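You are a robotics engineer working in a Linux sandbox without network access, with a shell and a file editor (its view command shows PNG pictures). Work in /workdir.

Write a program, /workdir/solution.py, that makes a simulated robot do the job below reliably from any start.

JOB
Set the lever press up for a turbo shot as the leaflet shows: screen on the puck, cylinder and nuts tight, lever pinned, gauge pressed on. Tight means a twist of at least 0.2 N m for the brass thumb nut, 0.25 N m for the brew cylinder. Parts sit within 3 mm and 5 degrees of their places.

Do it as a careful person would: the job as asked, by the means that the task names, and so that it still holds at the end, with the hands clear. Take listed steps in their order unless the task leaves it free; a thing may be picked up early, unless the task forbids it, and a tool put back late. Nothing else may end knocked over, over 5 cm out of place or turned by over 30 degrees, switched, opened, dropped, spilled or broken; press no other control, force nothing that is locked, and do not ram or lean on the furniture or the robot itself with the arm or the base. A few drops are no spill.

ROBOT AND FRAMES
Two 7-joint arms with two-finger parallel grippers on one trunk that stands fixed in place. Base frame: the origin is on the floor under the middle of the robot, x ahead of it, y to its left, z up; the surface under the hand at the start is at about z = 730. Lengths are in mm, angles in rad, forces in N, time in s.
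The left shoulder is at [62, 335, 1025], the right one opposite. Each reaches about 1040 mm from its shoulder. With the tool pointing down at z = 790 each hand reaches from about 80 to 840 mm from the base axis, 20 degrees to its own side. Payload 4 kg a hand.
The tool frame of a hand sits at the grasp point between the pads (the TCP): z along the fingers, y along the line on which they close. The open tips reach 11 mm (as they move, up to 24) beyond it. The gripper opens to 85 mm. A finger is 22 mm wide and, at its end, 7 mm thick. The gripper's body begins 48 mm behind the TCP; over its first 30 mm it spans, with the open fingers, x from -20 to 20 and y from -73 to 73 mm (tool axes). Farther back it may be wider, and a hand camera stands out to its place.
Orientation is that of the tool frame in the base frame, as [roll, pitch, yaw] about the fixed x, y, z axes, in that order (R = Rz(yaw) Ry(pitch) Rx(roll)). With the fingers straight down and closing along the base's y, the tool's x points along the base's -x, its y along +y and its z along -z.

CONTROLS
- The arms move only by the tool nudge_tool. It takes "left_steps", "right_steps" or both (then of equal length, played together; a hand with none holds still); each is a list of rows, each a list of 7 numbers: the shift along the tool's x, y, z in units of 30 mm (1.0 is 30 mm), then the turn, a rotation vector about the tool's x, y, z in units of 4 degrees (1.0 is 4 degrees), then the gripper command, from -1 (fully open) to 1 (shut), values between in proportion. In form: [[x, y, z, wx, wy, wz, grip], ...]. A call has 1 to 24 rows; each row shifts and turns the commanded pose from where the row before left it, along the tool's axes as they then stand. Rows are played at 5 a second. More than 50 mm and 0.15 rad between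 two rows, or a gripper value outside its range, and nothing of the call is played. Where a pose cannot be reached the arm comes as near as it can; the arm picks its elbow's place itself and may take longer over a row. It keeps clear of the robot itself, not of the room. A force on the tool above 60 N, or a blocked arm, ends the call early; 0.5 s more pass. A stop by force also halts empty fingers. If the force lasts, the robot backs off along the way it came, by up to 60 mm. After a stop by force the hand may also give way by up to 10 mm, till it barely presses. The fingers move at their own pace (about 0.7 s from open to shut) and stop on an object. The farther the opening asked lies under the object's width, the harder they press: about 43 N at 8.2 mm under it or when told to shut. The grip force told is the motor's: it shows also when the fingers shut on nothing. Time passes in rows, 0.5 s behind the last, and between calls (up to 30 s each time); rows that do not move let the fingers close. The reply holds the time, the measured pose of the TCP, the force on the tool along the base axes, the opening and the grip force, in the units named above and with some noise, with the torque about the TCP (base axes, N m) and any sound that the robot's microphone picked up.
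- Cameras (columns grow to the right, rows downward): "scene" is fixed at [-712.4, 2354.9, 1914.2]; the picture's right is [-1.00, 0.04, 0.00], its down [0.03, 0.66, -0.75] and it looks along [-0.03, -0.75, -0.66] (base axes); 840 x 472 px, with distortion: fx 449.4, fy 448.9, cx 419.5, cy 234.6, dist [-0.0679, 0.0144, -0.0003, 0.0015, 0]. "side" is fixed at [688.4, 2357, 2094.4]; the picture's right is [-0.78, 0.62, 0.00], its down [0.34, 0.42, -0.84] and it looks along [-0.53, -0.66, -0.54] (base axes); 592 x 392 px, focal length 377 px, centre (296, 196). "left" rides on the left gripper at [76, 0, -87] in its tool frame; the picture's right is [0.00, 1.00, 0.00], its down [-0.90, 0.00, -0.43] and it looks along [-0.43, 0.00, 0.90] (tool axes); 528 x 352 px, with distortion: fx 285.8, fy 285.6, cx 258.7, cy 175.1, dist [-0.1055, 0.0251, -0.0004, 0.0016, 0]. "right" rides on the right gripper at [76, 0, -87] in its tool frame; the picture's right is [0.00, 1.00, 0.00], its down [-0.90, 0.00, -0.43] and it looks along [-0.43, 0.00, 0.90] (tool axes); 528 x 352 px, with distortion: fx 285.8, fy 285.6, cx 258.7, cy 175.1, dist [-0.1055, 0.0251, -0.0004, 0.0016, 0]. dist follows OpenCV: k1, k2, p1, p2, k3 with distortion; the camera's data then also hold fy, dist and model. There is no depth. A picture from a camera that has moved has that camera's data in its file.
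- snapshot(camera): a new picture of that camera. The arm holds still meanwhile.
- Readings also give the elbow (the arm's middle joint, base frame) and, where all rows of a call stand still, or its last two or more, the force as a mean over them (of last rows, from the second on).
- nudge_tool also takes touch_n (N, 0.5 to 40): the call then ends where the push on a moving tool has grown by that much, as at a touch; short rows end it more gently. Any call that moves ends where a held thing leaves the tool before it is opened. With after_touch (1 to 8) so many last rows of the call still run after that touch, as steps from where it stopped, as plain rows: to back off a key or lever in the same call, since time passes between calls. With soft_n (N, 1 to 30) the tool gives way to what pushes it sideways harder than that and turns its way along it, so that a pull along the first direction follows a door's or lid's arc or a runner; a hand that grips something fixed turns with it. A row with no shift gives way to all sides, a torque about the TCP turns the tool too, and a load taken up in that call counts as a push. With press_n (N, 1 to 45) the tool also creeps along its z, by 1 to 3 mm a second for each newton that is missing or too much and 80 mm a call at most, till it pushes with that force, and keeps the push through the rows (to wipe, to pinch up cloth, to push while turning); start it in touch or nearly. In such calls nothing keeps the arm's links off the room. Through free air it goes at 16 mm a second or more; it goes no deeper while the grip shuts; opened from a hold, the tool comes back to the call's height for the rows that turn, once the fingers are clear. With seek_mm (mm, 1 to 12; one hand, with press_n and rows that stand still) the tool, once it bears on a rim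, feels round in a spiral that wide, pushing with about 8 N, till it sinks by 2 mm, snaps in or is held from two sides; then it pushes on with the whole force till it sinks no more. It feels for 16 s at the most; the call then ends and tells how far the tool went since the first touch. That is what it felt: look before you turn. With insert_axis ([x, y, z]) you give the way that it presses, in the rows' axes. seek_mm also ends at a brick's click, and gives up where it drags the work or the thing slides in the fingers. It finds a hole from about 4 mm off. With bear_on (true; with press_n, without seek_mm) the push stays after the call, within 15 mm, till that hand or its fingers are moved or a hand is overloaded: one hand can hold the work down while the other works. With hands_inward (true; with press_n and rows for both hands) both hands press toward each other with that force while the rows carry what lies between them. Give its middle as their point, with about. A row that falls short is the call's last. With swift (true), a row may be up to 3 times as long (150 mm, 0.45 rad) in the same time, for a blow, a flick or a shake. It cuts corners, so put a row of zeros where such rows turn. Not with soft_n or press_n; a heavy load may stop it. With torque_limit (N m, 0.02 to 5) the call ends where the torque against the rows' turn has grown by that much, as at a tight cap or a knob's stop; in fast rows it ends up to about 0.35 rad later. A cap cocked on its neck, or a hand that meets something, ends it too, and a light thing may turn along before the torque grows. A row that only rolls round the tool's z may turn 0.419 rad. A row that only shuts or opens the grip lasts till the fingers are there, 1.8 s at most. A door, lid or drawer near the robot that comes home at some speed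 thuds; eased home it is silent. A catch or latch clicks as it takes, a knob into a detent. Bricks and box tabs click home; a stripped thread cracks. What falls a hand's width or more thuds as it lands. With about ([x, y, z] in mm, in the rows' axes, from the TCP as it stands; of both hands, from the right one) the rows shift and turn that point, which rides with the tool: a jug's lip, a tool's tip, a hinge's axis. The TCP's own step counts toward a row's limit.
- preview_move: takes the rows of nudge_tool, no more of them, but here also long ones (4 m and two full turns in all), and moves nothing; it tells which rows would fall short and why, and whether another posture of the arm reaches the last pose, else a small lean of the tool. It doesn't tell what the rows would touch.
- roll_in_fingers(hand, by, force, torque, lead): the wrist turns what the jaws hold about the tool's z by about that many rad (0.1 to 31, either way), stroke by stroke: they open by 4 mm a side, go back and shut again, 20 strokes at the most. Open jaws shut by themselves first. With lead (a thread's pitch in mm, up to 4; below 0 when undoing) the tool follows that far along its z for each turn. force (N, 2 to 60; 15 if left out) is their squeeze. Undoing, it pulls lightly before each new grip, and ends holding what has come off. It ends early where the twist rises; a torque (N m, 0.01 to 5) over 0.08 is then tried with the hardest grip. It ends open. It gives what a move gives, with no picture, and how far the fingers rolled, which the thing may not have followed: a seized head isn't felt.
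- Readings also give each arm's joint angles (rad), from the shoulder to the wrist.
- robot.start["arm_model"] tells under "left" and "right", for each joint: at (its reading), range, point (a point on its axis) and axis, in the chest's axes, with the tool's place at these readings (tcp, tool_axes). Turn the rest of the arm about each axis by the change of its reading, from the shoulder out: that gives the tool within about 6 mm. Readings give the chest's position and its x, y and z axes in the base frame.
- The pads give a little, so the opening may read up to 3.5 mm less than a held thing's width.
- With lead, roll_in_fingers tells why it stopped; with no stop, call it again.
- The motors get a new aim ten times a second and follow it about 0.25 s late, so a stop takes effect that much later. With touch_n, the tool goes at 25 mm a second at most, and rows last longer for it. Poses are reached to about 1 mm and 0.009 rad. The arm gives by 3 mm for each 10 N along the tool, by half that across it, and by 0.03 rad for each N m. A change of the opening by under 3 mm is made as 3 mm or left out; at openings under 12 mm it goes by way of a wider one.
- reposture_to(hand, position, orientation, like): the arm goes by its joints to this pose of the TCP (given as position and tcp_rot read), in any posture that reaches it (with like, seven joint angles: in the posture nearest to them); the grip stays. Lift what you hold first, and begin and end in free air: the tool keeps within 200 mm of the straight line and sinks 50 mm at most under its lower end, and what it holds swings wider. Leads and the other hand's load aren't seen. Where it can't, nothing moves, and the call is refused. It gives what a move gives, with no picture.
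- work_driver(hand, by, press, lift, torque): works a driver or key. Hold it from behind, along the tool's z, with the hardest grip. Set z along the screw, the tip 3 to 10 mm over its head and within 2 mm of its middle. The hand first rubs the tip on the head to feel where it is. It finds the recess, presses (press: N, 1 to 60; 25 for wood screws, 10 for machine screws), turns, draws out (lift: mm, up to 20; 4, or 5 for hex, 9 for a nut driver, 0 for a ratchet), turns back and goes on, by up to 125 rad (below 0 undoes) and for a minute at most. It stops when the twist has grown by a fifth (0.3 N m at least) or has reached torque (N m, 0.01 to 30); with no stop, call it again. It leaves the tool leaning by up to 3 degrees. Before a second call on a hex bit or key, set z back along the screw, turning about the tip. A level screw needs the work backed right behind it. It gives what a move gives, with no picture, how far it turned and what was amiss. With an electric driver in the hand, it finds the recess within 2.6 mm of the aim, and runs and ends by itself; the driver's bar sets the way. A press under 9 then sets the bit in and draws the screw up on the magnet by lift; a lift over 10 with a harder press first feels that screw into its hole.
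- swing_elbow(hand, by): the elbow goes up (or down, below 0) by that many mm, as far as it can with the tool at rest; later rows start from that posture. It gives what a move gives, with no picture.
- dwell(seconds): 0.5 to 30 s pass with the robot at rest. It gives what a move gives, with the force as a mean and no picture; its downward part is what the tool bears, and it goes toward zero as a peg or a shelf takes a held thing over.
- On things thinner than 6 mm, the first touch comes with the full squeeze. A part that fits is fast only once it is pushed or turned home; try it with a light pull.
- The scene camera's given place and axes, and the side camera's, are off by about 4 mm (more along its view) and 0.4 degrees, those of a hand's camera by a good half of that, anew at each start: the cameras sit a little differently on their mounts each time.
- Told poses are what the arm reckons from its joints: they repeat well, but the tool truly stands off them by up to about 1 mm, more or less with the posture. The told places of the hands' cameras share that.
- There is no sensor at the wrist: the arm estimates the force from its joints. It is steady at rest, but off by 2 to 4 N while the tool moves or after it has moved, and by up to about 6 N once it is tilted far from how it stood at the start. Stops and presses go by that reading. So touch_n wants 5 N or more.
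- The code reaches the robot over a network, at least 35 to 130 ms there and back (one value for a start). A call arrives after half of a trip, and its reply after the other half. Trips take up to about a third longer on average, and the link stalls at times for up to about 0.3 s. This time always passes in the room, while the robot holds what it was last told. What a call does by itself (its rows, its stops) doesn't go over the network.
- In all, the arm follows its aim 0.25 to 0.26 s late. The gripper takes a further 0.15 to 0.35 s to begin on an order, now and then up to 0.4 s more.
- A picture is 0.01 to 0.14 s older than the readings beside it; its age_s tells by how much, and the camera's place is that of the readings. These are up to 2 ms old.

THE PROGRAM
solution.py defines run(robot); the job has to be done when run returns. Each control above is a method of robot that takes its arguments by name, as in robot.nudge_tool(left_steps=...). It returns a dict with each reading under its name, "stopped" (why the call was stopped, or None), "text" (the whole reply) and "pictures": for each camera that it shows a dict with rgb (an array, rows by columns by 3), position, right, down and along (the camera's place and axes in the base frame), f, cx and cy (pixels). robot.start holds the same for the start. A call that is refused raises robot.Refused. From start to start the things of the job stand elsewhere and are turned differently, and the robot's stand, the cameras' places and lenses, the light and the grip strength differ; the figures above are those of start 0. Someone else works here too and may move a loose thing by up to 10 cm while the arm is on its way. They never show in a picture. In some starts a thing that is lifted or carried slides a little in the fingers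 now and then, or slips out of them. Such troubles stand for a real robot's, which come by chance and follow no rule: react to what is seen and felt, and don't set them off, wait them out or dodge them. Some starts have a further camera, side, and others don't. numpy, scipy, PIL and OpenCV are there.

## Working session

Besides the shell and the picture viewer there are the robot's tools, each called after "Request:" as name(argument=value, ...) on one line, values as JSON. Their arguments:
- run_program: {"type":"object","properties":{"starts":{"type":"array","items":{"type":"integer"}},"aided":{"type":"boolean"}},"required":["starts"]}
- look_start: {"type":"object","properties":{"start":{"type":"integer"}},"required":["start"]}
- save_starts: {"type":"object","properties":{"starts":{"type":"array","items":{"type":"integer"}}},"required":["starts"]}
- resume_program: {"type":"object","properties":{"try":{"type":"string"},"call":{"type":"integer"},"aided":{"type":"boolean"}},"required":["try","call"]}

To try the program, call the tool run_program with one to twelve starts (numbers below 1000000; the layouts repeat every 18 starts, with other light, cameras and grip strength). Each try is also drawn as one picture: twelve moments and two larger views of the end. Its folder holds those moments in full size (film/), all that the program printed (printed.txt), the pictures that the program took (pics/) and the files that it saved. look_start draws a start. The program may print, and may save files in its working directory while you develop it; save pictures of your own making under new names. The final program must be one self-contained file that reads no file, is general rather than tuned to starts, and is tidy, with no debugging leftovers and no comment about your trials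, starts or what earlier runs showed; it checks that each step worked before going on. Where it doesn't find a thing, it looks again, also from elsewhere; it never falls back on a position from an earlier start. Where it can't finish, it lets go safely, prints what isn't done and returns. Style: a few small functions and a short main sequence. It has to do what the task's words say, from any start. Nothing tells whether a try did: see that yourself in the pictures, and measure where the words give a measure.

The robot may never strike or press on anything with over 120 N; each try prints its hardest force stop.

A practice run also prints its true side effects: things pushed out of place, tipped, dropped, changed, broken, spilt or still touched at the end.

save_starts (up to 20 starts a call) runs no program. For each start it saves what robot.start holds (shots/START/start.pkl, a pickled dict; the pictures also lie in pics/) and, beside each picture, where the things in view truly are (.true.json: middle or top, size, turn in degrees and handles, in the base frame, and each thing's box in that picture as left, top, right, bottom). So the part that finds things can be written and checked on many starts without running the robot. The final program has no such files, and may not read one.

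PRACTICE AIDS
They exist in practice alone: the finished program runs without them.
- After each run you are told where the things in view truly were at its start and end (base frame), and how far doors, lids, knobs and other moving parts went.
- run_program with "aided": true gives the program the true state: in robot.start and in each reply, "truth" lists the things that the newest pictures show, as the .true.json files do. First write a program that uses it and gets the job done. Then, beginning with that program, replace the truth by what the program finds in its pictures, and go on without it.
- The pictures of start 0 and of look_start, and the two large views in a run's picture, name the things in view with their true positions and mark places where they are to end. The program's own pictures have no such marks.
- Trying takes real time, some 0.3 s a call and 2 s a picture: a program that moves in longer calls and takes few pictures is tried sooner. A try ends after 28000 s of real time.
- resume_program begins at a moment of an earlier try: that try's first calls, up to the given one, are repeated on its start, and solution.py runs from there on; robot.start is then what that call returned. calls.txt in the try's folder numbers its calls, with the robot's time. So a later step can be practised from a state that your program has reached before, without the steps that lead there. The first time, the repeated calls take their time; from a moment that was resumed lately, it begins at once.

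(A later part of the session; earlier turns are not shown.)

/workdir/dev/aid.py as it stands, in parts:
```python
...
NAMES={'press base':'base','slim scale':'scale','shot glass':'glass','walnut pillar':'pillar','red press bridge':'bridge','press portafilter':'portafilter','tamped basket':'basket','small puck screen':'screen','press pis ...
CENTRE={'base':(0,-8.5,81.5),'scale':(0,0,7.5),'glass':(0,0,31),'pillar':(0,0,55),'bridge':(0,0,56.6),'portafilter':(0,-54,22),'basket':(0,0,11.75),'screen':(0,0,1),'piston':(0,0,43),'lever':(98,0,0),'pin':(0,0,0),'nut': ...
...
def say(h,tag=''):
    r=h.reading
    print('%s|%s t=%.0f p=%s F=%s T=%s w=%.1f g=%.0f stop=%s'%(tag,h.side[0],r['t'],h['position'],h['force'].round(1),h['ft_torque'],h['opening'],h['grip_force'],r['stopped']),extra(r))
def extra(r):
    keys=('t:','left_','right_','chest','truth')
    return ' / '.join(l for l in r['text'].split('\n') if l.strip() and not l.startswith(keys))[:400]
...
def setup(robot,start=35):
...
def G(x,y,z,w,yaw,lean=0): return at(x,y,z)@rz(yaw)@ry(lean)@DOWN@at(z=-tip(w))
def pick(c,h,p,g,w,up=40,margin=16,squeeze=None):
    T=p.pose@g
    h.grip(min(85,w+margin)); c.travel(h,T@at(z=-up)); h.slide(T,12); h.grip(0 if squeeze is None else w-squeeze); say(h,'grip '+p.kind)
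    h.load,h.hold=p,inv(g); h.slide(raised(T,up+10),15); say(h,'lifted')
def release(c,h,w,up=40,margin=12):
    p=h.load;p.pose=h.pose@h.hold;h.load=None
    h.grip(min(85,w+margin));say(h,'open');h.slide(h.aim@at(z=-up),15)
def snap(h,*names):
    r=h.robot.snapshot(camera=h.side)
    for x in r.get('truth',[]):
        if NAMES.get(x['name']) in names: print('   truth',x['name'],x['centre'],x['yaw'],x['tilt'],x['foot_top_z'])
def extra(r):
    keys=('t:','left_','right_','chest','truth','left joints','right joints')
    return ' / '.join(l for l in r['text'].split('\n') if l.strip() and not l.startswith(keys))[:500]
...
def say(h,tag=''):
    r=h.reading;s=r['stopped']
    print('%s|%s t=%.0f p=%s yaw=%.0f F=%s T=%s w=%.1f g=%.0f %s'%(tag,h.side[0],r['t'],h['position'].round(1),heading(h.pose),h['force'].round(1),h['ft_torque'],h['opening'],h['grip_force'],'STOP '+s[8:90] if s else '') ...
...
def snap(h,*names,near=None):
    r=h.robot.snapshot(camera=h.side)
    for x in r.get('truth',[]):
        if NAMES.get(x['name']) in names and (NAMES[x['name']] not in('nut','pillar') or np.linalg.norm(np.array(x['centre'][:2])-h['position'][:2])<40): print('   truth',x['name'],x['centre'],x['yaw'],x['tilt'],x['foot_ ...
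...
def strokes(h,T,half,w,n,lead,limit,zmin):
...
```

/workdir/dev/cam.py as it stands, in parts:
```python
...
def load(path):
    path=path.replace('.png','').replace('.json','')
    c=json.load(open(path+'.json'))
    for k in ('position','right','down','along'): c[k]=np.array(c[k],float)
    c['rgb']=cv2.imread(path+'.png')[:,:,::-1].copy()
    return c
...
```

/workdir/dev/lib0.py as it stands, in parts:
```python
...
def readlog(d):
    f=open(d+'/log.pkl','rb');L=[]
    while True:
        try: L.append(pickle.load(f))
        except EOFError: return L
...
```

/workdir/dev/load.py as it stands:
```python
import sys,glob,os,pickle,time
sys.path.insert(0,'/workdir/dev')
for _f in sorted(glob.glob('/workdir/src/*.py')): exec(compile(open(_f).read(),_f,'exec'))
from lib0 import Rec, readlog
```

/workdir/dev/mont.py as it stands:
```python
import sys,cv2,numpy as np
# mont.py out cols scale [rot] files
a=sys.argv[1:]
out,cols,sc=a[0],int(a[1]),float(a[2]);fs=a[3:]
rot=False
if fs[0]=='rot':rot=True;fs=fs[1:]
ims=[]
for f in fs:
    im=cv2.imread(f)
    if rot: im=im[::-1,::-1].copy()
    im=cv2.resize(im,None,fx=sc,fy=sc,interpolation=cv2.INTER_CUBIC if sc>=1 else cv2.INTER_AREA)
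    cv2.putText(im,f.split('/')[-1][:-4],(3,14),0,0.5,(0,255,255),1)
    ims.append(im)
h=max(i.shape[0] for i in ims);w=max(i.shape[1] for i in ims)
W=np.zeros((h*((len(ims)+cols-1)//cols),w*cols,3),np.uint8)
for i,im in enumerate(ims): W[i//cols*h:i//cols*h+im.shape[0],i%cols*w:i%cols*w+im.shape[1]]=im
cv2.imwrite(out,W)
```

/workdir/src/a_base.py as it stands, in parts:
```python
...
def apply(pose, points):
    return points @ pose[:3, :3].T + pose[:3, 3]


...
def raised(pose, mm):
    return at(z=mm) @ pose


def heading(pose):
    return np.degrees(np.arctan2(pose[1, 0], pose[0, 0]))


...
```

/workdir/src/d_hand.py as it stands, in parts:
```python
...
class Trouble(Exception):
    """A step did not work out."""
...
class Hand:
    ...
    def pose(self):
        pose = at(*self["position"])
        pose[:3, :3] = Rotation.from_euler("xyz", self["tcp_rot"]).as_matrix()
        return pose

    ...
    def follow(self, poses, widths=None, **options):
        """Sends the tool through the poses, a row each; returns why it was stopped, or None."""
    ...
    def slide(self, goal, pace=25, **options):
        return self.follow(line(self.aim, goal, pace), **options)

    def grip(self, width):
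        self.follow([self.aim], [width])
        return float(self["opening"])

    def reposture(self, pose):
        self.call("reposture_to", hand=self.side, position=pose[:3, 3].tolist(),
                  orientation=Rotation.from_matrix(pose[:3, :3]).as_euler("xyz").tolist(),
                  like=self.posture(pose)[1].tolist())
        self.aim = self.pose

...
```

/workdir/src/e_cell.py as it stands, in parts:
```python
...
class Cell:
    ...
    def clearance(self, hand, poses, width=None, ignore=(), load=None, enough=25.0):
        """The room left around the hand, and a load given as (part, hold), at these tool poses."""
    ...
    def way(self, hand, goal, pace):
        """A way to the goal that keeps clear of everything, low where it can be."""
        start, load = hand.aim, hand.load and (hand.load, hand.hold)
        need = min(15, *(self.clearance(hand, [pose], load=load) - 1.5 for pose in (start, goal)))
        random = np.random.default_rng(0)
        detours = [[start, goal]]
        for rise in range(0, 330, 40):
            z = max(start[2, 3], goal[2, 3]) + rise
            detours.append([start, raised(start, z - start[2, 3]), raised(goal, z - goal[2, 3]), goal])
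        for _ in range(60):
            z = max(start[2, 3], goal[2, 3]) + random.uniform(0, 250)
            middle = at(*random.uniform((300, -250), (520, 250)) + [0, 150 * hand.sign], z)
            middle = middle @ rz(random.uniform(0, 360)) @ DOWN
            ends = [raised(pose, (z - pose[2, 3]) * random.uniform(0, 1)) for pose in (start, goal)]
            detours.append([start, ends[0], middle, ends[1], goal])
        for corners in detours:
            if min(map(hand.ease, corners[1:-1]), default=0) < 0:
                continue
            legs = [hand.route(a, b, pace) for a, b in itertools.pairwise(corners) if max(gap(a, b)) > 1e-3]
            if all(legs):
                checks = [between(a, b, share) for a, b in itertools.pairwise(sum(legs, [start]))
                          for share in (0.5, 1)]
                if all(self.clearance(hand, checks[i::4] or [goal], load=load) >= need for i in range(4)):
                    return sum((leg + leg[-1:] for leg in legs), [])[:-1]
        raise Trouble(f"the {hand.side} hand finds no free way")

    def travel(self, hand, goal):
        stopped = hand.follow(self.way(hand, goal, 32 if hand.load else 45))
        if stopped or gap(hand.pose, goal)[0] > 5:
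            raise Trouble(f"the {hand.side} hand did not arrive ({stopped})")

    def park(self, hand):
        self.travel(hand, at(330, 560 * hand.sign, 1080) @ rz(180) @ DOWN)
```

```bash
cd /workdir; cat runs/012_start35/printed.txt | cut -c1-150 | grep -v '^lifted\|^open'; tail -1 runs/012_start35/calls.txt
```

```text
grip scale|l t=23 p=[274.8 -28.9 763.3] yaw=60 F=[-0.6 -1.5  1.6] T=[ 0.18 -0.24  0.01] w=58.1 g=39  
down dz=-0.7|l t=31 p=[409.1 -92.6 787.5] yaw=-1 F=[-0.9  0.6  0.8] T=[-0.07 -0.11 -0.04] w=58.1 g=38 STOP in row 7 (left hand): the force on the tool
   truth slim scale [410.0, -93.0, 771.0] -91.0 0 [764.0, 779.0]
grip glass|l t=43 p=[335.4 234.9 796. ] yaw=-1 F=[ 0.7  0.5 -0.6] T=[-0.09 -0.02  0.07] w=52.8 g=39  
down dz=0.7|l t=53 p=[420.5 -91.4 835.1] yaw=-1 F=[-0.6 -0.2  1.3] T=[ 0.04 -0.01  0.  ] w=52.8 g=39 STOP in row 7 (left hand): the force on the tool 
   truth shot glass [420.0, -91.0, 810.0] -43.0 0 [779.0, 841.0]
grip pillar|l t=63 p=[523.4 280.8 842.9] yaw=-1 F=[-0.1 -0.6 -0.5] T=[ 0.11 -0.01  0.09] w=21.1 g=38  
on|l t=71 p=[422.8   7.7 986. ] yaw=-1 F=[ 0.  -0.6  0. ] T=[-0.04  0.02  0.13] w=21.1 g=39  
down|l t=75 p=[422.9   7.7 866.9] yaw=-1 F=[-0.8 -0.4  2.4] T=[ 0.23 -0.13  0.07] w=21.1 g=39 STOP in row 7 (left hand): the force on the tool changed
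grip pillar|l t=85 p=[522.2 218.8 843.6] yaw=-1 F=[-1.7  0.   0.7] T=[ 0.15 -0.21 -0.04] w=21.1 g=39  
on|l t=94 p=[ 418.8 -192.3  985.4] yaw=-1 F=[-1.   0.6  1. ] T=[-0.01 -0.14 -0.03] w=21.1 g=40  
down|l t=99 p=[ 418.9 -191.9  867.8] yaw=-1 F=[-1.5  0.8  1. ] T=[-0.02 -0.21  0.02] w=21.1 g=39 STOP in row 7 (left hand): the force on the tool chan
grip bridge|l t=110 p=[432.3 241.  855. ] yaw=-1 F=[-0.5  0.8  0.8] T=[ 0.11 -0.09  0.13] w=16.1 g=39  
touch|l t=122 p=[421.  -38.8 980.9] yaw=-1 F=[0.8 0.7 6.8] T=[0.15 0.23 0.02] w=16.1 g=39  
   truth red press bridge [420.0, -93.0, 931.0] -91.0 0 [874.0, 987.0]
grip nut|l t=132 p=[336.8 113.8 765.9] yaw=-1 F=[-0.4  0.2  0.9] T=[-0.11 -0.19  0.04] w=27.1 g=39  
seek|l t=146 p=[ 417.9 -190.7  919.5] yaw=-61 F=[ 0.4 -1.1  1.3] T=[0.18 0.04 0.1 ] w=27.1 g=38 STOP in row 3 (left hand): it sank and bears again, or
   truth brass thumb nut [419.0, -192.0, 900.0] -90.0 0 [893.0, 907.0]
turn0|l t=155 p=[ 418.6 -191.8  918.5] yaw=-161 F=[ 1.1 -3.2  2.8] T=[-0.03 -0.25  0.07] w=27.6 g=39  
turn1|l t=164 p=[ 418.6 -191.8  917. ] yaw=-161 F=[ 0.3 -2.5  2.7] T=[ 0.01 -0.27 -0.06] w=27.1 g=38  
turn2|l t=173 p=[ 418.4 -191.8  916.3] yaw=-161 F=[ 1.1 -4.1  0.1] T=[ 0.08  0.   -0.01] w=28.1 g=39  
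turn3|l t=182 p=[ 418.5 -191.8  915.1] yaw=-161 F=[ 0.  -1.9  0.3] T=[-0.09 -0.17 -0.09] w=27.6 g=39  
turn4|l t=190 p=[ 418.2 -192.   913.4] yaw=-161 F=[ 1.3 -3.6  1.3] T=[-0.08 -0.01  0.11] w=26.9 g=39  
turn5|l t=201 p=[ 418.2 -191.8  912.5] yaw=-161 F=[-0.1 -1.8  0.9] T=[-0.01 -0.06 -0.02] w=28.1 g=39  
turn6|l t=210 p=[ 418.4 -191.6  910.7] yaw=-161 F=[ 2.3 -4.6  1.9] T=[0.31 0.01 0.03] w=27.6 g=39  
turn7|l t=220 p=[ 418.3 -191.8  909.9] yaw=-161 F=[ 2.3 -4.3  1. ] T=[ 0.18 -0.02 -0.14] w=26.9 g=39  
turn8|l t=229 p=[ 418.3 -192.1  909.9] yaw=-116 F=[ 0.1 -0.9  1.2] T=[ 0.13 -0.14 -0.07] w=27.6 g=39 STOP in row 12 (left hand): the torque grew by th
   truth press base [413.0, -92.0, 822.0] -91.0 0 [740.0, 903.0]
   truth brass thumb nut [418.0, -192.0, 894.0] -47.0 0 [887.0, 901.0]
[ 0.13 -0.17 -0.04]
-118.2 [ 0.12 -0.21  0.06] 
   truth press base [413.0, -92.0, 822.0] -91.0 0 [740.0, 903.0]
   truth brass thumb nut [418.0, -192.0, 894.0] -49.0 0 [887.0, 901.0]
-120.0 [-0.02 -0.14  0.08] 
-122.3 [ 0.04 -0.08 -0.05] 
-124.0 [-0.06 -0.13 -0.06] 
   truth press base [413.0, -92.0, 822.0] -91.0 0 [740.0, 903.0]
   truth brass thumb nut [418.0, -192.0, 894.0] -55.0 0 [887.0, 901.0]
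-126.2 [-0.01 -0.16 -0.03] 
-128.3 [-0.11 -0.25  0.06] 
-130.0 [-0.11 -0.34  0.02] 
   truth press base [413.0, -92.0, 822.0] -91.0 0 [740.0, 903.0]
   truth brass thumb nut [418.0, -192.0, 894.0] -61.0 0 [887.0, 901.0]
-132.0 [-0.01 -0.34  0.15] 
-134.1 [ 0.09 -0.2   0.09] 
-136.0 [ 0.06 -0.24 -0.07] 
   truth press base [413.0, -92.0, 822.0] -91.0 0 [740.0, 903.0]
   truth brass thumb nut [418.0, -192.0, 894.0] -67.0 0 [887.0, 901.0]
grip nut|l t=255 p=[557.1  -6.5 764.8] yaw=-1 F=[-1.3  0.6  0.7] T=[ 0.01 -0.21 -0.11] w=28.1 g=39  
seek|l t=269 p=[449.6  12.1 877.8] yaw=-5 F=[0.  0.  1.5] T=[ 0.06 -0.07 -0.01] w=28.1 g=39  the left tool went since the first touch: [19.9, 4.0, -63
   truth brass thumb nut [451.0, 14.0, 860.0] -174.0 8 [851.0, 870.0]
Traceback (most recent call last):
  File "solution.py", line 21, in run
    strokes(h,T,half,28,34,1.25,.25,8); snap(h,'nut','base')
    ~~~~~~~^^^^^^^^^^^^^^^^^^^^^^^^^^^
  File "/workdir/dev/aid.py", line 72, in strokes
    h.follow([a]+back+back[-1:],[w+8]*(k+1)+[0])
    ~~~~~~~~^^^^^^^^^^^^^^^^^^^^^^^^^^^^^^^^^^^^
  File "/workdir/src/d_hand.py", line 99, in follow
    stopped = self.call("nudge_tool", **{f"{self.side}_steps": rows}, **options)
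  File "/workdir/src/d_hand.py", line 87, in call
    self.reading = getattr(self.robot, control)(**arguments)
                   ~~~~~~~~~~~~~~~~~~~~~~~~~~~~^^^^^^^^^^^^^
  File "/workdir/dev/lib0.py", line 46, in f
    r=getattr(s._r,n)(**k); pickle.dump((n,k,r),s.f); s.f.flush(); return r
Refused: row 2 steps farther than a row can; nothing moved
113 269.1 s snapshot
```

```bash
cd /workdir; python3 - <<'EOF'
import sys; sys.path.insert(0,'/workdir/dev')
from aid import *
for run,a in (('010_start35',(5,17)),('012_start35',(104,115))):
  L=readlog('/workdir/runs/'+run)
  for i,(n,k,r) in list(enumerate(L))[a[0]:a[1]]:
    if n=='nudge_tool': print(i,len(k['left_steps']),r['t'],r['left_position'],r['left_tcp_rot'],r['left_force'],r['left_opening'],r['left_grip_force'],(r['stopped'] or '')[:60],extra(r)[:100],[ (x['centre'],x['tilt']) for x in r.get('truth',[]) if 'nut' in x['name']])
EOF
python3 dev/mont.py v/a.png 3 1 runs/010_start35/pics/{137,140,145}_left.png $(ls runs/012_start35/pics/*left.png | tail -1) $(ls runs/012_start35/pics/*left.png | tail -7 | head -2)
```

```text
5 1 199.1 [422.8, -37.7, 1032.5] [3.14, -0.001, -0.017] [-0.5, -0.1, -1.1] 43.7 0.0   [([423.0, 8.0, 819.0], 0), ([419.0, -193.0, 819.0], 0), ([338.0, 114.0, 747.0], 0), ([557.0, -7.0, 747.0], 0)]
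6 11 201.9 [338.1, 113.9, 805.9] [-3.14, 0.003, -0.016] [-0.1, -0.6, 1.5] 43.2 0.0   [([423.0, 8.0, 819.0], 0), ([419.0, -193.0, 819.0], 0), ([338.0, 114.0, 747.0], 0), ([557.0, -7.0, 747.0], 0)]
7 4 203.3 [337.7, 114.6, 765.5] [-3.14, 0.003, -0.017] [-0.4, -0.8, 0.9] 43.2 0.2   [([423.0, 8.0, 819.0], 0), ([419.0, -193.0, 819.0], 0), ([338.0, 114.0, 747.0], 0), ([557.0, -7.0, 747.0], 0)]
8 1 205.2 [337.8, 114.6, 765.8] [-3.14, 0.002, -0.017] [-0.3, -0.7, 1.1] 27.1 39.0   [([423.0, 8.0, 819.0], 0), ([419.0, -193.0, 819.0], 0), ([338.0, 115.0, 747.0], 0), ([557.0, -7.0, 747.0], 0)]
9 4 206.6 [338.3, 114.3, 816.0] [-3.14, 0.002, -0.016] [-0.8, -0.3, -1.1] 27.1 39.0   [([423.0, 8.0, 819.0], 0), ([419.0, -193.0, 819.0], 0), ([339.0, 114.0, 797.0], 0), ([557.0, -7.0, 747.0], 0)]
11 22 212.0 [419.9, -192.6, 943.0] [-3.142, 0.002, -0.017] [0.0, -0.7, 0.0] 26.9 38.7   [([423.0, 8.0, 819.0], 0), ([419.0, -193.0, 819.0], 0), ([421.0, -193.0, 917.0], 0), ([557.0, -7.0, 747.0], 0)]
12 3 213.1 [420.7, -191.9, 936.4] [-3.142, 0.002, -0.016] [-1.1, -1.0, 5.2] 26.9 38.8   [([423.0, 8.0, 819.0], 0), ([419.0, -193.0, 819.0], 0), ([421.0, -192.0, 910.0], 0), ([557.0, -7.0, 747.0], 0)]
14 14 214.6 [420.9, -191.9, 936.4] [-3.14, 0.002, -0.016] [-0.1, -1.6, 1.5] 26.9 38.6 stopped in row 4 (left hand): the force on the tool changed  stopped in row 4 (left hand): the force on the tool changed by as much as was asked; the commanded p [([423.0, 8.0, 819.0], 0), ([419.0, -193.0, 819.0], 0), ([422.0, -192.0, 910.0], 0), ([557.0, -7.0, 747.0], 0)]
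16 3 218.5 [418.4, -192.2, 926.7] [3.14, 0.01, -0.017] [-1.0, -0.7, 0.7] 26.9 38.6 stopped in row 3 (left hand): it sank and bears again, or is the left tool went since the first touch: [-2.3, -0.1, -9.8] / stopped in row 3 (left hand): it sank [([423.0, 8.0, 819.0], 0), ([419.0, -193.0, 819.0], 0), ([419.0, -192.0, 900.0], 0), ([557.0, -7.0, 747.0], 0)]
104 4 245.7 [418.1, -191.9, 990.0] [-3.141, -0.003, -2.374] [-1.4, -0.4, -0.1] 37.7 0.0   [([423.0, 8.0, 819.0], 0), ([419.0, -191.0, 819.0], 0), ([418.0, -192.0, 894.0], 0), ([557.0, -7.0, 747.0], 0)]
105 1 246.9 [418.2, -191.8, 989.9] [-3.141, -0.003, -2.374] [-1.4, -0.3, 0.0] 42.7 0.0   [([423.0, 8.0, 819.0], 0), ([419.0, -191.0, 819.0], 0), ([418.0, -192.0, 894.0], 0), ([557.0, -7.0, 747.0], 0)]
106 23 252.2 [556.5, -7.1, 804.9] [3.138, 0.002, -0.019] [-0.5, -0.8, -0.6] 42.7 0.0   [([423.0, 8.0, 819.0], 0), ([419.0, -191.0, 819.0], 0), ([418.0, -192.0, 894.0], 0), ([557.0, -7.0, 747.0], 0)]
107 4 253.6 [557.1, -6.6, 764.5] [3.138, 0.002, -0.019] [-1.2, 0.4, 0.7] 42.7 0.1   [([423.0, 8.0, 819.0], 0), ([419.0, -191.0, 819.0], 0), ([418.0, -192.0, 894.0], 0), ([557.0, -7.0, 747.0], 0)]
108 1 255.4 [557.1, -6.5, 764.8] [3.138, 0.002, -0.019] [-1.3, 0.6, 0.7] 28.1 38.8   [([423.0, 8.0, 819.0], 0), ([419.0, -191.0, 819.0], 0), ([418.0, -192.0, 894.0], 0), ([557.0, -7.0, 747.0], 0)]
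109 4 257.0 [556.9, -6.9, 814.7] [3.138, 0.002, -0.018] [-1.1, 0.3, -2.1] 28.1 38.7   [([423.0, 8.0, 819.0], 0), ([419.0, -191.0, 819.0], 0), ([418.0, -192.0, 894.0], 0), ([557.0, -7.0, 797.0], 0)]
110 6 258.8 [426.3, 9.0, 947.5] [-3.142, 0.002, -0.003] [9.1, -2.5, -4.6] 28.1 38.3   [([420.0, 8.0, 822.0], 2), ([416.0, -191.0, 822.0], 3), ([413.0, -192.0, 897.0], 2), ([426.0, 9.0, 930.0], 0)]
111 4 260.2 [429.9, 8.1, 940.8] [3.119, 0.0, 0.004] [11.8, -0.4, 9.6] 28.1 38.6   [([422.0, 8.0, 820.0], 1), ([417.0, -191.0, 820.0], 2), ([415.0, -192.0, 896.0], 1), ([430.0, 8.0, 923.0], 1)]
112 3 269.0 [449.6, 12.1, 877.8] [-3.051, -0.103, -0.091] [0.0, 0.0, 1.5] 28.1 39.2  the left tool went since the first touch: [19.9, 4.0, -63.0] [([423.0, 8.0, 819.0], 0), ([418.0, -191.0, 819.0], 1), ([418.0, -192.0, 894.0], 0), ([451.0, 14.0, 860.0], 8)]
```

View /workdir/v/a.png

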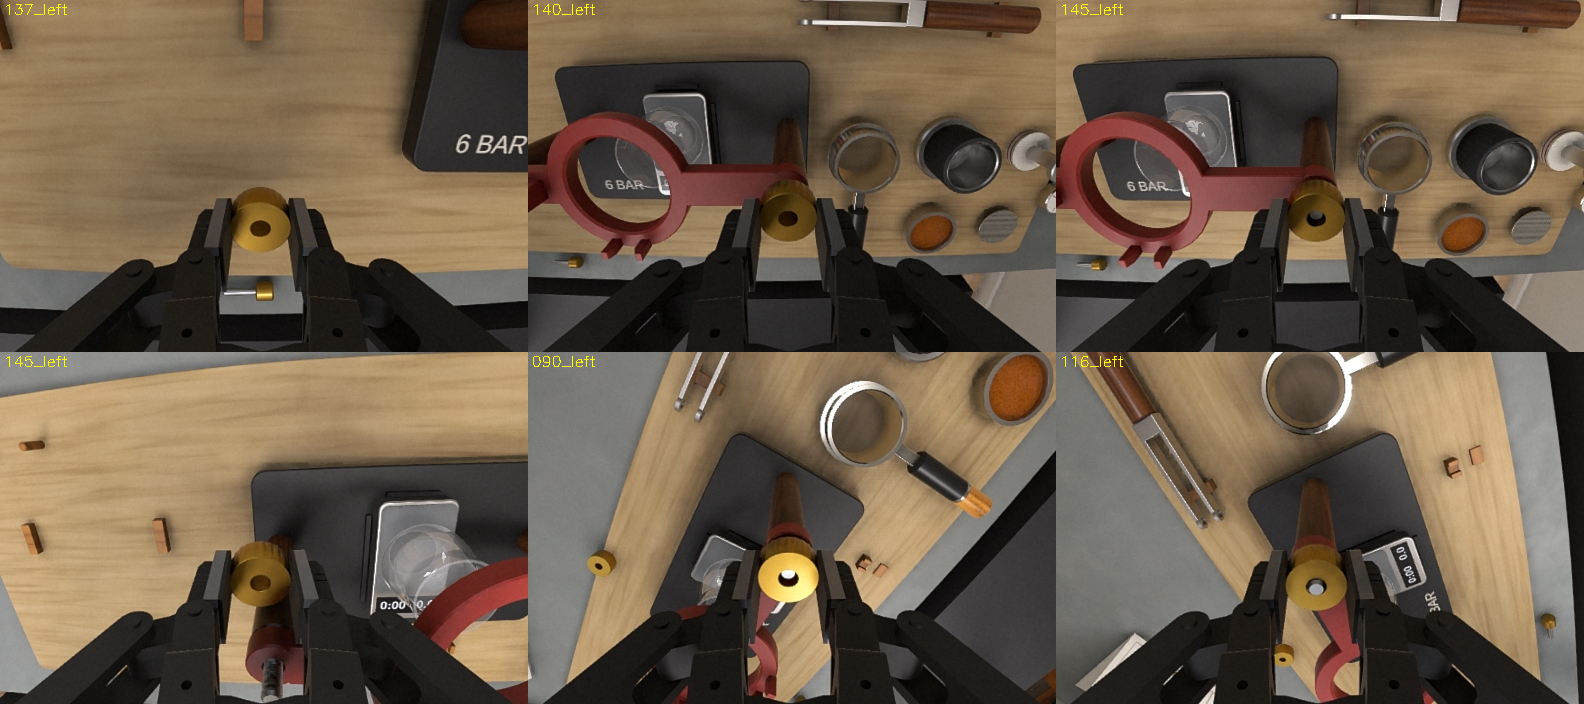

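```bash
cd /workdir; python3 - <<'EOF'
import re
s=open('src/e_cell.py').read()
s=s.replace("""        need = min(15, *(self.clearance(hand, [pose], load=load) - 1.5 for pose in (start, goal)))
""","""        rooms = [self.clearance(hand, [pose], load=load) for pose in (start, goal)]
        if rooms[1] < 0.5:
            raise Trouble(f"the {hand.side} hand has no room at its goal")
        need = min(15, min(rooms) - 1.5)
""")
open('src/e_cell.py','w').write(s)
EOF
cat >> dev/aid.py <<'EOF'
def sync(h):
    r=h.robot.snapshot(camera=h.side);p=h.load;E=h.pose@h.hold
    xs=[x for x in r['truth'] if NAMES.get(x['name'])==p.kind]
    e=apply(E,np.array(CENTRE[p.kind],float));x=min(xs,key=lambda x:np.linalg.norm(x['centre']-e))
    d=x['centre']-e;print('   sync',p.kind,d,x['tilt'],x['yaw'])
    if np.linalg.norm(d)>25: raise Trouble('dropped')
    if np.linalg.norm(d)>2: h.hold=inv(h.pose)@at(*d)@E
def put(c,h,T,w,up=25,out=40,deep=4,kind=(),margin=12):
    c.travel(h,raised(T,up)); H=h.hold; sync(h); T=T@H@inv(h.hold); h.slide(raised(T,min(up,8)),10); h.slide(raised(T,-deep),2,touch_n=6); say(h,'down dz=%.1f'%(h.pose[2,3]-T[2,3])); k=h.load.kind; release(c,h,w,out,margin); snap(h,k,*kind)
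EOF
cat > solution.py <<'EOF'
import sys; sys.path.insert(0,'/workdir/dev')
from aid import *
def run(robot):
    robot=Rec(robot); c,P=setup(robot); L,R=c.hands; B=P['base'].pose=at(421.1,-92.5,740)@rz(-91)
    for h in (R,L): h.reposture(at(330,560*h.sign,1080)@rz(180)@DOWN)
    h=L
    pick(c,h,P['scale'],G(0,0,5,58,-90),58); put(c,h,B@at(0,-10.8,24)@inv(h.hold),58)
    pick(c,h,P['glass'],G(0,0,35,52,-90+43-91),52,up=50); h.hold=inv(G(0,0,35,52,-90)); put(c,h,B@at(0,0,39)@inv(h.hold),52)
    for name,x in (('pillar',-100),('pillar2',100)):
        g=G(0,0,80,21,-90); pick(c,h,P[name],g,21,up=45)
        T=B@at(x,0,163)@g; c.travel(h,raised(T,20)); sync(h); T=B@at(x,0,163)@inv(h.hold); h.slide(raised(T,-20),3,touch_n=8);say(h,'on')
        h.slide(raised(T,-133),15); h.slide(raised(T,-145),2,touch_n=6); say(h,'down'); release(c,h,21,up=70)
    g=G(-54,0,83,15.4,-90); pick(c,h,P['bridge'],g,15.4,up=45)
    T=B@at(0,0,163)@g; c.travel(h,raised(T,20));sync(h); T=B@at(0,0,163)@inv(h.hold);h.slide(raised(T,-35),2,touch_n=8); say(h,'touch'); release(c,h,16,up=50);snap(h,'bridge')
    for name,x,half in (('nut',100,100),('nut2',-100,42)):
        g=G(0,0,2,27,-90-91-heading(P[name].pose));pick(c,h,P[name],g,27)
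        g=G(0,0,2,27,180 if x<0 else -150);h.hold=inv(g)
        T=B@at(x,0,163)@g; c.travel(h,raised(T,20)); sync(h); h.slide(raised(B@at(x,0,163)@inv(h.hold),4),5)
        h.follow([h.aim]*3,press_n=5,seek_mm=3); say(h,'seek'); snap(h,'nut')
        T=raised(T,-10);T[:2,3]=h.pose[:2,3]; P[name].pose=B@at(x,0,145); h.load=None
        strokes(h,T,half,28,34,1.25,.5,7.5); snap(h,'nut','base')
        for j in range(8 if x>0 else 2):
            h.follow([h.aim@rz(3)]*3);print('%.1f %.1f'%(heading(h.aim),heading(h.pose)),h['ft_torque'],extra(h.reading)[60:]); 
            if j%3==0: snap(h,'nut','base')
        h.grip(38);h.slide(raised(h.aim,80))
    c.park(L)
EOF
```

```text
(no output)
```

Request:
run_program(starts=[35], aided=true)

```text
start 35: the program crashed; ended at 47 s after 21 calls; force stops 1, the hardest at 60 N; side effects: none; picture: runs/013_start35/film.png
truly, at the start (base frame, mm): press base middle [413.0, -92.0, 822.0], turned -91.0 degrees; slim scale middle [276.0, -29.0, 747.0], turned -30.0 degrees; shot glass middle [335.0, 234.0, 771.0], turned -43.0 degrees; walnut pillar middle [524.0, 281.0, 795.0], turned -91.0 degrees; walnut pillar middle [523.0, 219.0, 795.0], turned -91.0 degrees; red press bridge middle [432.0, 188.0, 805.0], turned -91.0 degrees; press portafilter middle [335.0, -265.0, 762.0], turned -91.0 degrees; tamped basket middle [290.0, -359.0, 752.0], turned -91.0 degrees; small puck screen middle [288.0, -451.0, 753.0], turned -91.0 degrees; press piston middle [388.0, -459.0, 783.0], turned -91.0 degrees; press lever middle [518.0, -308.0, 759.0], turned -91.0 degrees; hinge pin middle [226.0, 126.0, 738.0], turned -179.0 degrees; brass thumb nut middle [338.0, 114.0, 747.0], turned -30.0 degrees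; brass thumb nut middle [557.0, -7.0, 747.0], turned -170.0 degrees; brew cylinder middle [390.0, -363.0, 768.0], turned -91.0 degrees; pressure gauge middle [324.0, -522.0, 742.0], turned -157.0 degrees
truly, at the end (base frame, mm): press base middle [413.0, -92.0, 822.0], turned -91.0 degrees; slim scale middle [410.0, -94.0, 774.0], turned -91.0 degrees; shot glass middle [318.0, 184.0, 771.0], turned -44.0 degrees; walnut pillar middle [524.0, 281.0, 795.0], turned -91.0 degrees; walnut pillar middle [523.0, 219.0, 795.0], turned -91.0 degrees; red press bridge middle [432.0, 188.0, 805.0], turned -91.0 degrees; press portafilter middle [335.0, -265.0, 762.0], turned -91.0 degrees; tamped basket middle [290.0, -359.0, 752.0], turned -91.0 degrees; small puck screen middle [288.0, -451.0, 753.0], turned -91.0 degrees; press piston middle [388.0, -459.0, 783.0], turned -91.0 degrees; press lever middle [518.0, -308.0, 759.0], turned -91.0 degrees; hinge pin middle [226.0, 126.0, 738.0], turned -179.0 degrees; brass thumb nut middle [338.0, 114.0, 747.0], turned -30.0 degrees; brass thumb nut middle [557.0, -7.0, 747.0], turned -170.0 degrees; brew cylinder middle [390.0, -363.0, 768.0], turned -91.0 degrees; pressure gauge middle [324.0, -522.0, 742.0], turned -157.0 degrees
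grip scale|l t=22 p=[275.1 -29.4 764.6] yaw=60 F=[-0.6 -0.2  1.8] T=[ 0.19 -0.16 -0.04] w=58.1 g=39  
lifted|l t=23 p=[275.4 -29.4 815.1] yaw=60 F=[-1.  -0.3 -1.6] T=[ 0.04 -0.06 -0.04] w=58.1 g=38  
   sync scale [ 0.63  0.13 -6.7 ] 1 -91.0
down dz=7.5|l t=30 p=[408.2 -93.5 802.4] yaw=-1 F=[ 0.5 -0.5 -0.2] T=[ 0.04 -0.11 -0.03] w=55.7 g=38 STOP in row 5 (left hand): the force on the tool changed by as much as was asked; the c 
open|l t=31 p=[408.6 -93.  802.5] yaw=-1 F=[ 0.3 -0.7  0.2] T=[ 0.1  -0.26 -0.06] w=70.3 g=0  
   truth slim scale [410.0, -94.0, 774.0] -91.0 4 [764.0, 783.0]
grip glass|l t=40 p=[337.7 234.9 799.6] yaw=-1 F=[1.5 2.2 3.7] T=[-0.1   0.08  0.11] w=32.9 g=22 STOP in row 1 (left hand): the force on the tool passed its limit at 60 N (the readings stops so far: 1, the hardest at 60 N / 
lifted|l t=42 p=[334.8 233.9 855.4] yaw=-1 F=[ 0.  -0.1 -0.7] T=[-0.09  0.01 -0.1 ] w=0.0 g=30  stops so far: 1, the hardest at 60 N
   sync glass [-101.3   276.51  -64.45] 0 -44.0
Traceback (most recent call last):
  File "solution.py", line 8, in run
    pick(c,h,P['glass'],G(0,0,35,52,-90+43-91),52,up=50); h.hold=inv(G(0,0,35,52,-90)); put(c,h,B@at(0,0,39)@inv(h.hold),52)
                                                                                        ~~~^^^^^^^^^^^^^^^^^^^^^^^^^^^^^^^^^
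  File "/workdir/dev/aid.py", line 85, in put
    c.travel(h,raised(T,up)); H=h.hold; sync(h); T=T@H@inv(h.hold); h.slide(raised(T,min(up,8)),10); h.slide(raised(T,-deep),2,touch_n=6); say(h,'down dz=%.1f'%(h.pose[2,3]-T[2,3])); k=h.load.kind; release(c,h,w,out,margin); snap(h,k,*kind)
                                        ~~~~^^^
  File "/workdir/dev/aid.py", line 82, in sync
    if np.linalg.norm(d)>25: raise Trouble('dropped')
                             ^^^^^^^^^^^^^^^^^^^^^^^^
load.Trouble: dropped
```

```bash
cd /workdir; cat runs/013_start35/printed.txt | cut -c1-130 | grep -v '^lifted\|^open\|^grip'; tail -1 runs/013_start35/calls.txt
```

```text
   sync scale [ 0.63  0.13 -6.7 ] 1 -91.0
down dz=7.5|l t=30 p=[408.2 -93.5 802.4] yaw=-1 F=[ 0.5 -0.5 -0.2] T=[ 0.04 -0.11 -0.03] w=55.7 g=38 STOP in row 5 (left hand): th
   truth slim scale [410.0, -94.0, 774.0] -91.0 4 [764.0, 783.0]
   sync glass [-101.3   276.51  -64.45] 0 -44.0
Traceback (most recent call last):
  File "solution.py", line 8, in run
    pick(c,h,P['glass'],G(0,0,35,52,-90+43-91),52,up=50); h.hold=inv(G(0,0,35,52,-90)); put(c,h,B@at(0,0,39)@inv(h.hold),52)
                                                                                        ~~~^^^^^^^^^^^^^^^^^^^^^^^^^^^^^^^^^
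  File "/workdir/dev/aid.py", line 85, in put
    c.travel(h,raised(T,up)); H=h.hold; sync(h); T=T@H@inv(h.hold); h.slide(raised(T,min(up,8)),10); h.slide(raised(T,-deep),2,tou
                                        ~~~~^^^
  File "/workdir/dev/aid.py", line 82, in sync
    if np.linalg.norm(d)>25: raise Trouble('dropped')
                             ^^^^^^^^^^^^^^^^^^^^^^^^
load.Trouble: dropped
21 46.8 s snapshot
```

```bash
cd /workdir; cat >> dev/aid.py <<'EOF'
def refresh(h,p):
    r=h.robot.snapshot(camera='scene');e=apply(p.pose,np.array(CENTRE[p.kind],float))
    xs=[x for x in r['truth'] if NAMES.get(x['name'])==p.kind]
    if not xs: return False
    x=min(xs,key=lambda x:np.linalg.norm(x['centre']-e))
    if np.linalg.norm(x['centre']-e)>2.5: print('   MOVED',p.kind,x['centre']-e); p.pose=at(*(x['centre']-e))@p.pose; return True
def pick(c,h,p,g,w,up=40,margin=16,squeeze=None):
  for _ in range(3):
    h.grip(min(85,w+margin))
    for _ in range(3):
        T=p.pose@g; c.travel(h,T@at(z=-up))
        if not refresh(h,p): break
    h.slide(T,12); h.grip(0 if squeeze is None else w-squeeze); say(h,'grip '+p.kind)
    h.load,h.hold=p,inv(g); h.slide(raised(T,up+10),15); say(h,'lifted')
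    if h['opening']>5: return
    h.load=None
EOF
```

```text
(no output)
```

Request:
run_program(starts=[71], aided=true)

```text
start 71: the program crashed; ended at 455 s after 163 calls; force stops 0; side effects: none; picture: runs/014_start71/film.png
truly, at the start (base frame, mm): press base middle [413.0, -92.0, 822.0], turned -91.0 degrees; slim scale middle [276.0, -29.0, 747.0], turned -30.0 degrees; shot glass middle [335.0, 234.0, 771.0], turned -43.0 degrees; walnut pillar middle [524.0, 281.0, 795.0], turned -91.0 degrees; walnut pillar middle [523.0, 219.0, 795.0], turned -91.0 degrees; red press bridge middle [432.0, 188.0, 805.0], turned -91.0 degrees; press portafilter middle [335.0, -265.0, 762.0], turned -91.0 degrees; tamped basket middle [290.0, -359.0, 752.0], turned -91.0 degrees; small puck screen middle [288.0, -451.0, 753.0], turned -91.0 degrees; press piston middle [388.0, -459.0, 783.0], turned -91.0 degrees; press lever middle [518.0, -308.0, 759.0], turned -91.0 degrees; hinge pin middle [226.0, 126.0, 738.0], turned -179.0 degrees; brass thumb nut middle [338.0, 114.0, 747.0], turned -30.0 degrees; brass thumb nut middle [557.0, -7.0, 747.0], turned -170.0 degrees; brew cylinder middle [390.0, -363.0, 768.0], turned -91.0 degrees; pressure gauge middle [324.0, -522.0, 742.0], turned -157.0 degrees
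truly, at the end (base frame, mm): press base middle [397.0, -107.0, 822.0], turned -100.0 degrees; slim scale middle [394.0, -106.0, 771.0], turned -100.0 degrees; shot glass middle [403.0, -104.0, 810.0], turned -52.0 degrees; walnut pillar middle [423.0, -9.0, 819.0], turned -100.0 degrees; walnut pillar middle [387.0, -207.0, 819.0], turned -100.0 degrees; red press bridge middle [404.0, -109.0, 931.0], turned -100.0 degrees; press portafilter middle [335.0, -265.0, 762.0], turned -91.0 degrees; tamped basket middle [290.0, -359.0, 752.0], turned -91.0 degrees; small puck screen middle [288.0, -451.0, 753.0], turned -91.0 degrees; press piston middle [388.0, -459.0, 783.0], turned -91.0 degrees; press lever middle [518.0, -308.0, 759.0], turned -91.0 degrees; hinge pin middle [226.0, 126.0, 738.0], turned -179.0 degrees; brass thumb nut middle [387.0, -207.0, 893.0], turned -129.0 degrees; brew cylinder middle [390.0, -363.0, 768.0], turned -91.0 degrees; pressure gauge middle [324.0, -522.0, 742.0], turned -157.0 degrees; press parts board middle [400.0, -92.0, 746.0], turned -91.0 degrees
  0.06] w=0.0 g=31  
turn25|l t=366 p=[ 420.2 -191.5  904.5] yaw=-160 F=[-0.7  0.   1.2] T=[-0.09 -0.12 -0.01] w=0.0 g=32  
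turn26|l t=375 p=[ 420.1 -191.2  905.1] yaw=-160 F=[-0.2  0.5  0.3] T=[-0.09 -0.03 -0.05] w=0.0 g=32  
turn27|l t=384 p=[ 419.4 -190.5  904.7] yaw=-160 F=[-0.9 -0.2  0.9] T=[ 0.04 -0.07  0.03] w=0.0 g=32  
turn28|l t=392 p=[ 419.1 -191.   905. ] yaw=-160 F=[-0.2 -0.9  0.9] T=[0.17 0.04 0.01] w=0.0 g=32  
turn29|l t=400 p=[ 419.9 -190.6  903.9] yaw=-160 F=[ 0.6 -0.8  0.7] T=[0.05 0.06 0.07] w=0.0 g=33  
turn30|l t=409 p=[ 420.1 -191.5  905.1] yaw=-160 F=[-0.1 -1.1  1.1] T=[ 0.03  0.07 -0.04] w=0.0 g=32  
turn31|l t=417 p=[ 420.3 -191.   904.8] yaw=-160 F=[-0.8  0.2  1. ] T=[-0.04 -0.19 -0.09] w=0.0 g=32  
turn32|l t=426 p=[ 419.2 -191.4  904.7] yaw=-160 F=[ 0.  -0.7  1.2] T=[ 0.   -0.01  0.04] w=0.0 g=32  
turn33|l t=435 p=[ 419.  -190.9  905.1] yaw=-160 F=[-0.5 -0.6  0.5] T=[ 0.04 -0.04 -0.02] w=0.0 g=31  
   truth press base [397.0, -107.0, 822.0] -100.0 0 [740.0, 903.0]
   truth brass thumb nut [387.0, -207.0, 893.0] -129.0 0 [886.0, 900.0]
-164.0 -162.5 [0.08 0.   0.13] 
   truth press base [397.0, -107.0, 822.0] -100.0 0 [740.0, 903.0]
   truth brass thumb nut [387.0, -207.0, 893.0] -129.0 0 [886.0, 900.0]
-167.0 -165.7 [-0.01  0.1   0.04] 
-170.0 -168.8 [-0.03 -0.09 -0.03] 
-173.0 -171.7 [ 0.04 -0.06  0.02] 
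   truth press base [397.0, -107.0, 822.0] -100.0 0 [740.0, 903.0]
   truth brass thumb nut [387.0, -207.0, 893.0] -129.0 0 [886.0, 900.0]
-176.0 -174.6 [ 0.   -0.08 -0.08] 
-179.0 -177.7 [ 0.03 -0.14 -0.04] 
178.0 179.5 [ 0.06 -0.06  0.02] 
   truth press base [397.0, -107.0, 822.0] -100.0 0 [740.0, 903.0]
   truth brass thumb nut [387.0, -207.0, 893.0] -129.0 0 [886.0, 900.0]
175.0 176.4 [ 0.02 -0.12  0.13] 
Traceback (most recent call last):
  File "solution.py", line 16, in run
    g=G(0,0,2,27,-90-91-heading(P[name].pose));pick(c,h,P[name],g,27)
                                               ~~~~^^^^^^^^^^^^^^^^^^
  File "/workdir/dev/aid.py", line 96, in pick
    T=p.pose@g; c.travel(h,T@at(z=-up))
                ~~~~~~~~^^^^^^^^^^^^^^^
  File "/workdir/src/e_cell.py", line 67, in travel
    raise Trouble(f"the {hand.side} hand did not arrive ({stopped})")
load.Trouble: the left hand did not arrive (None)
```

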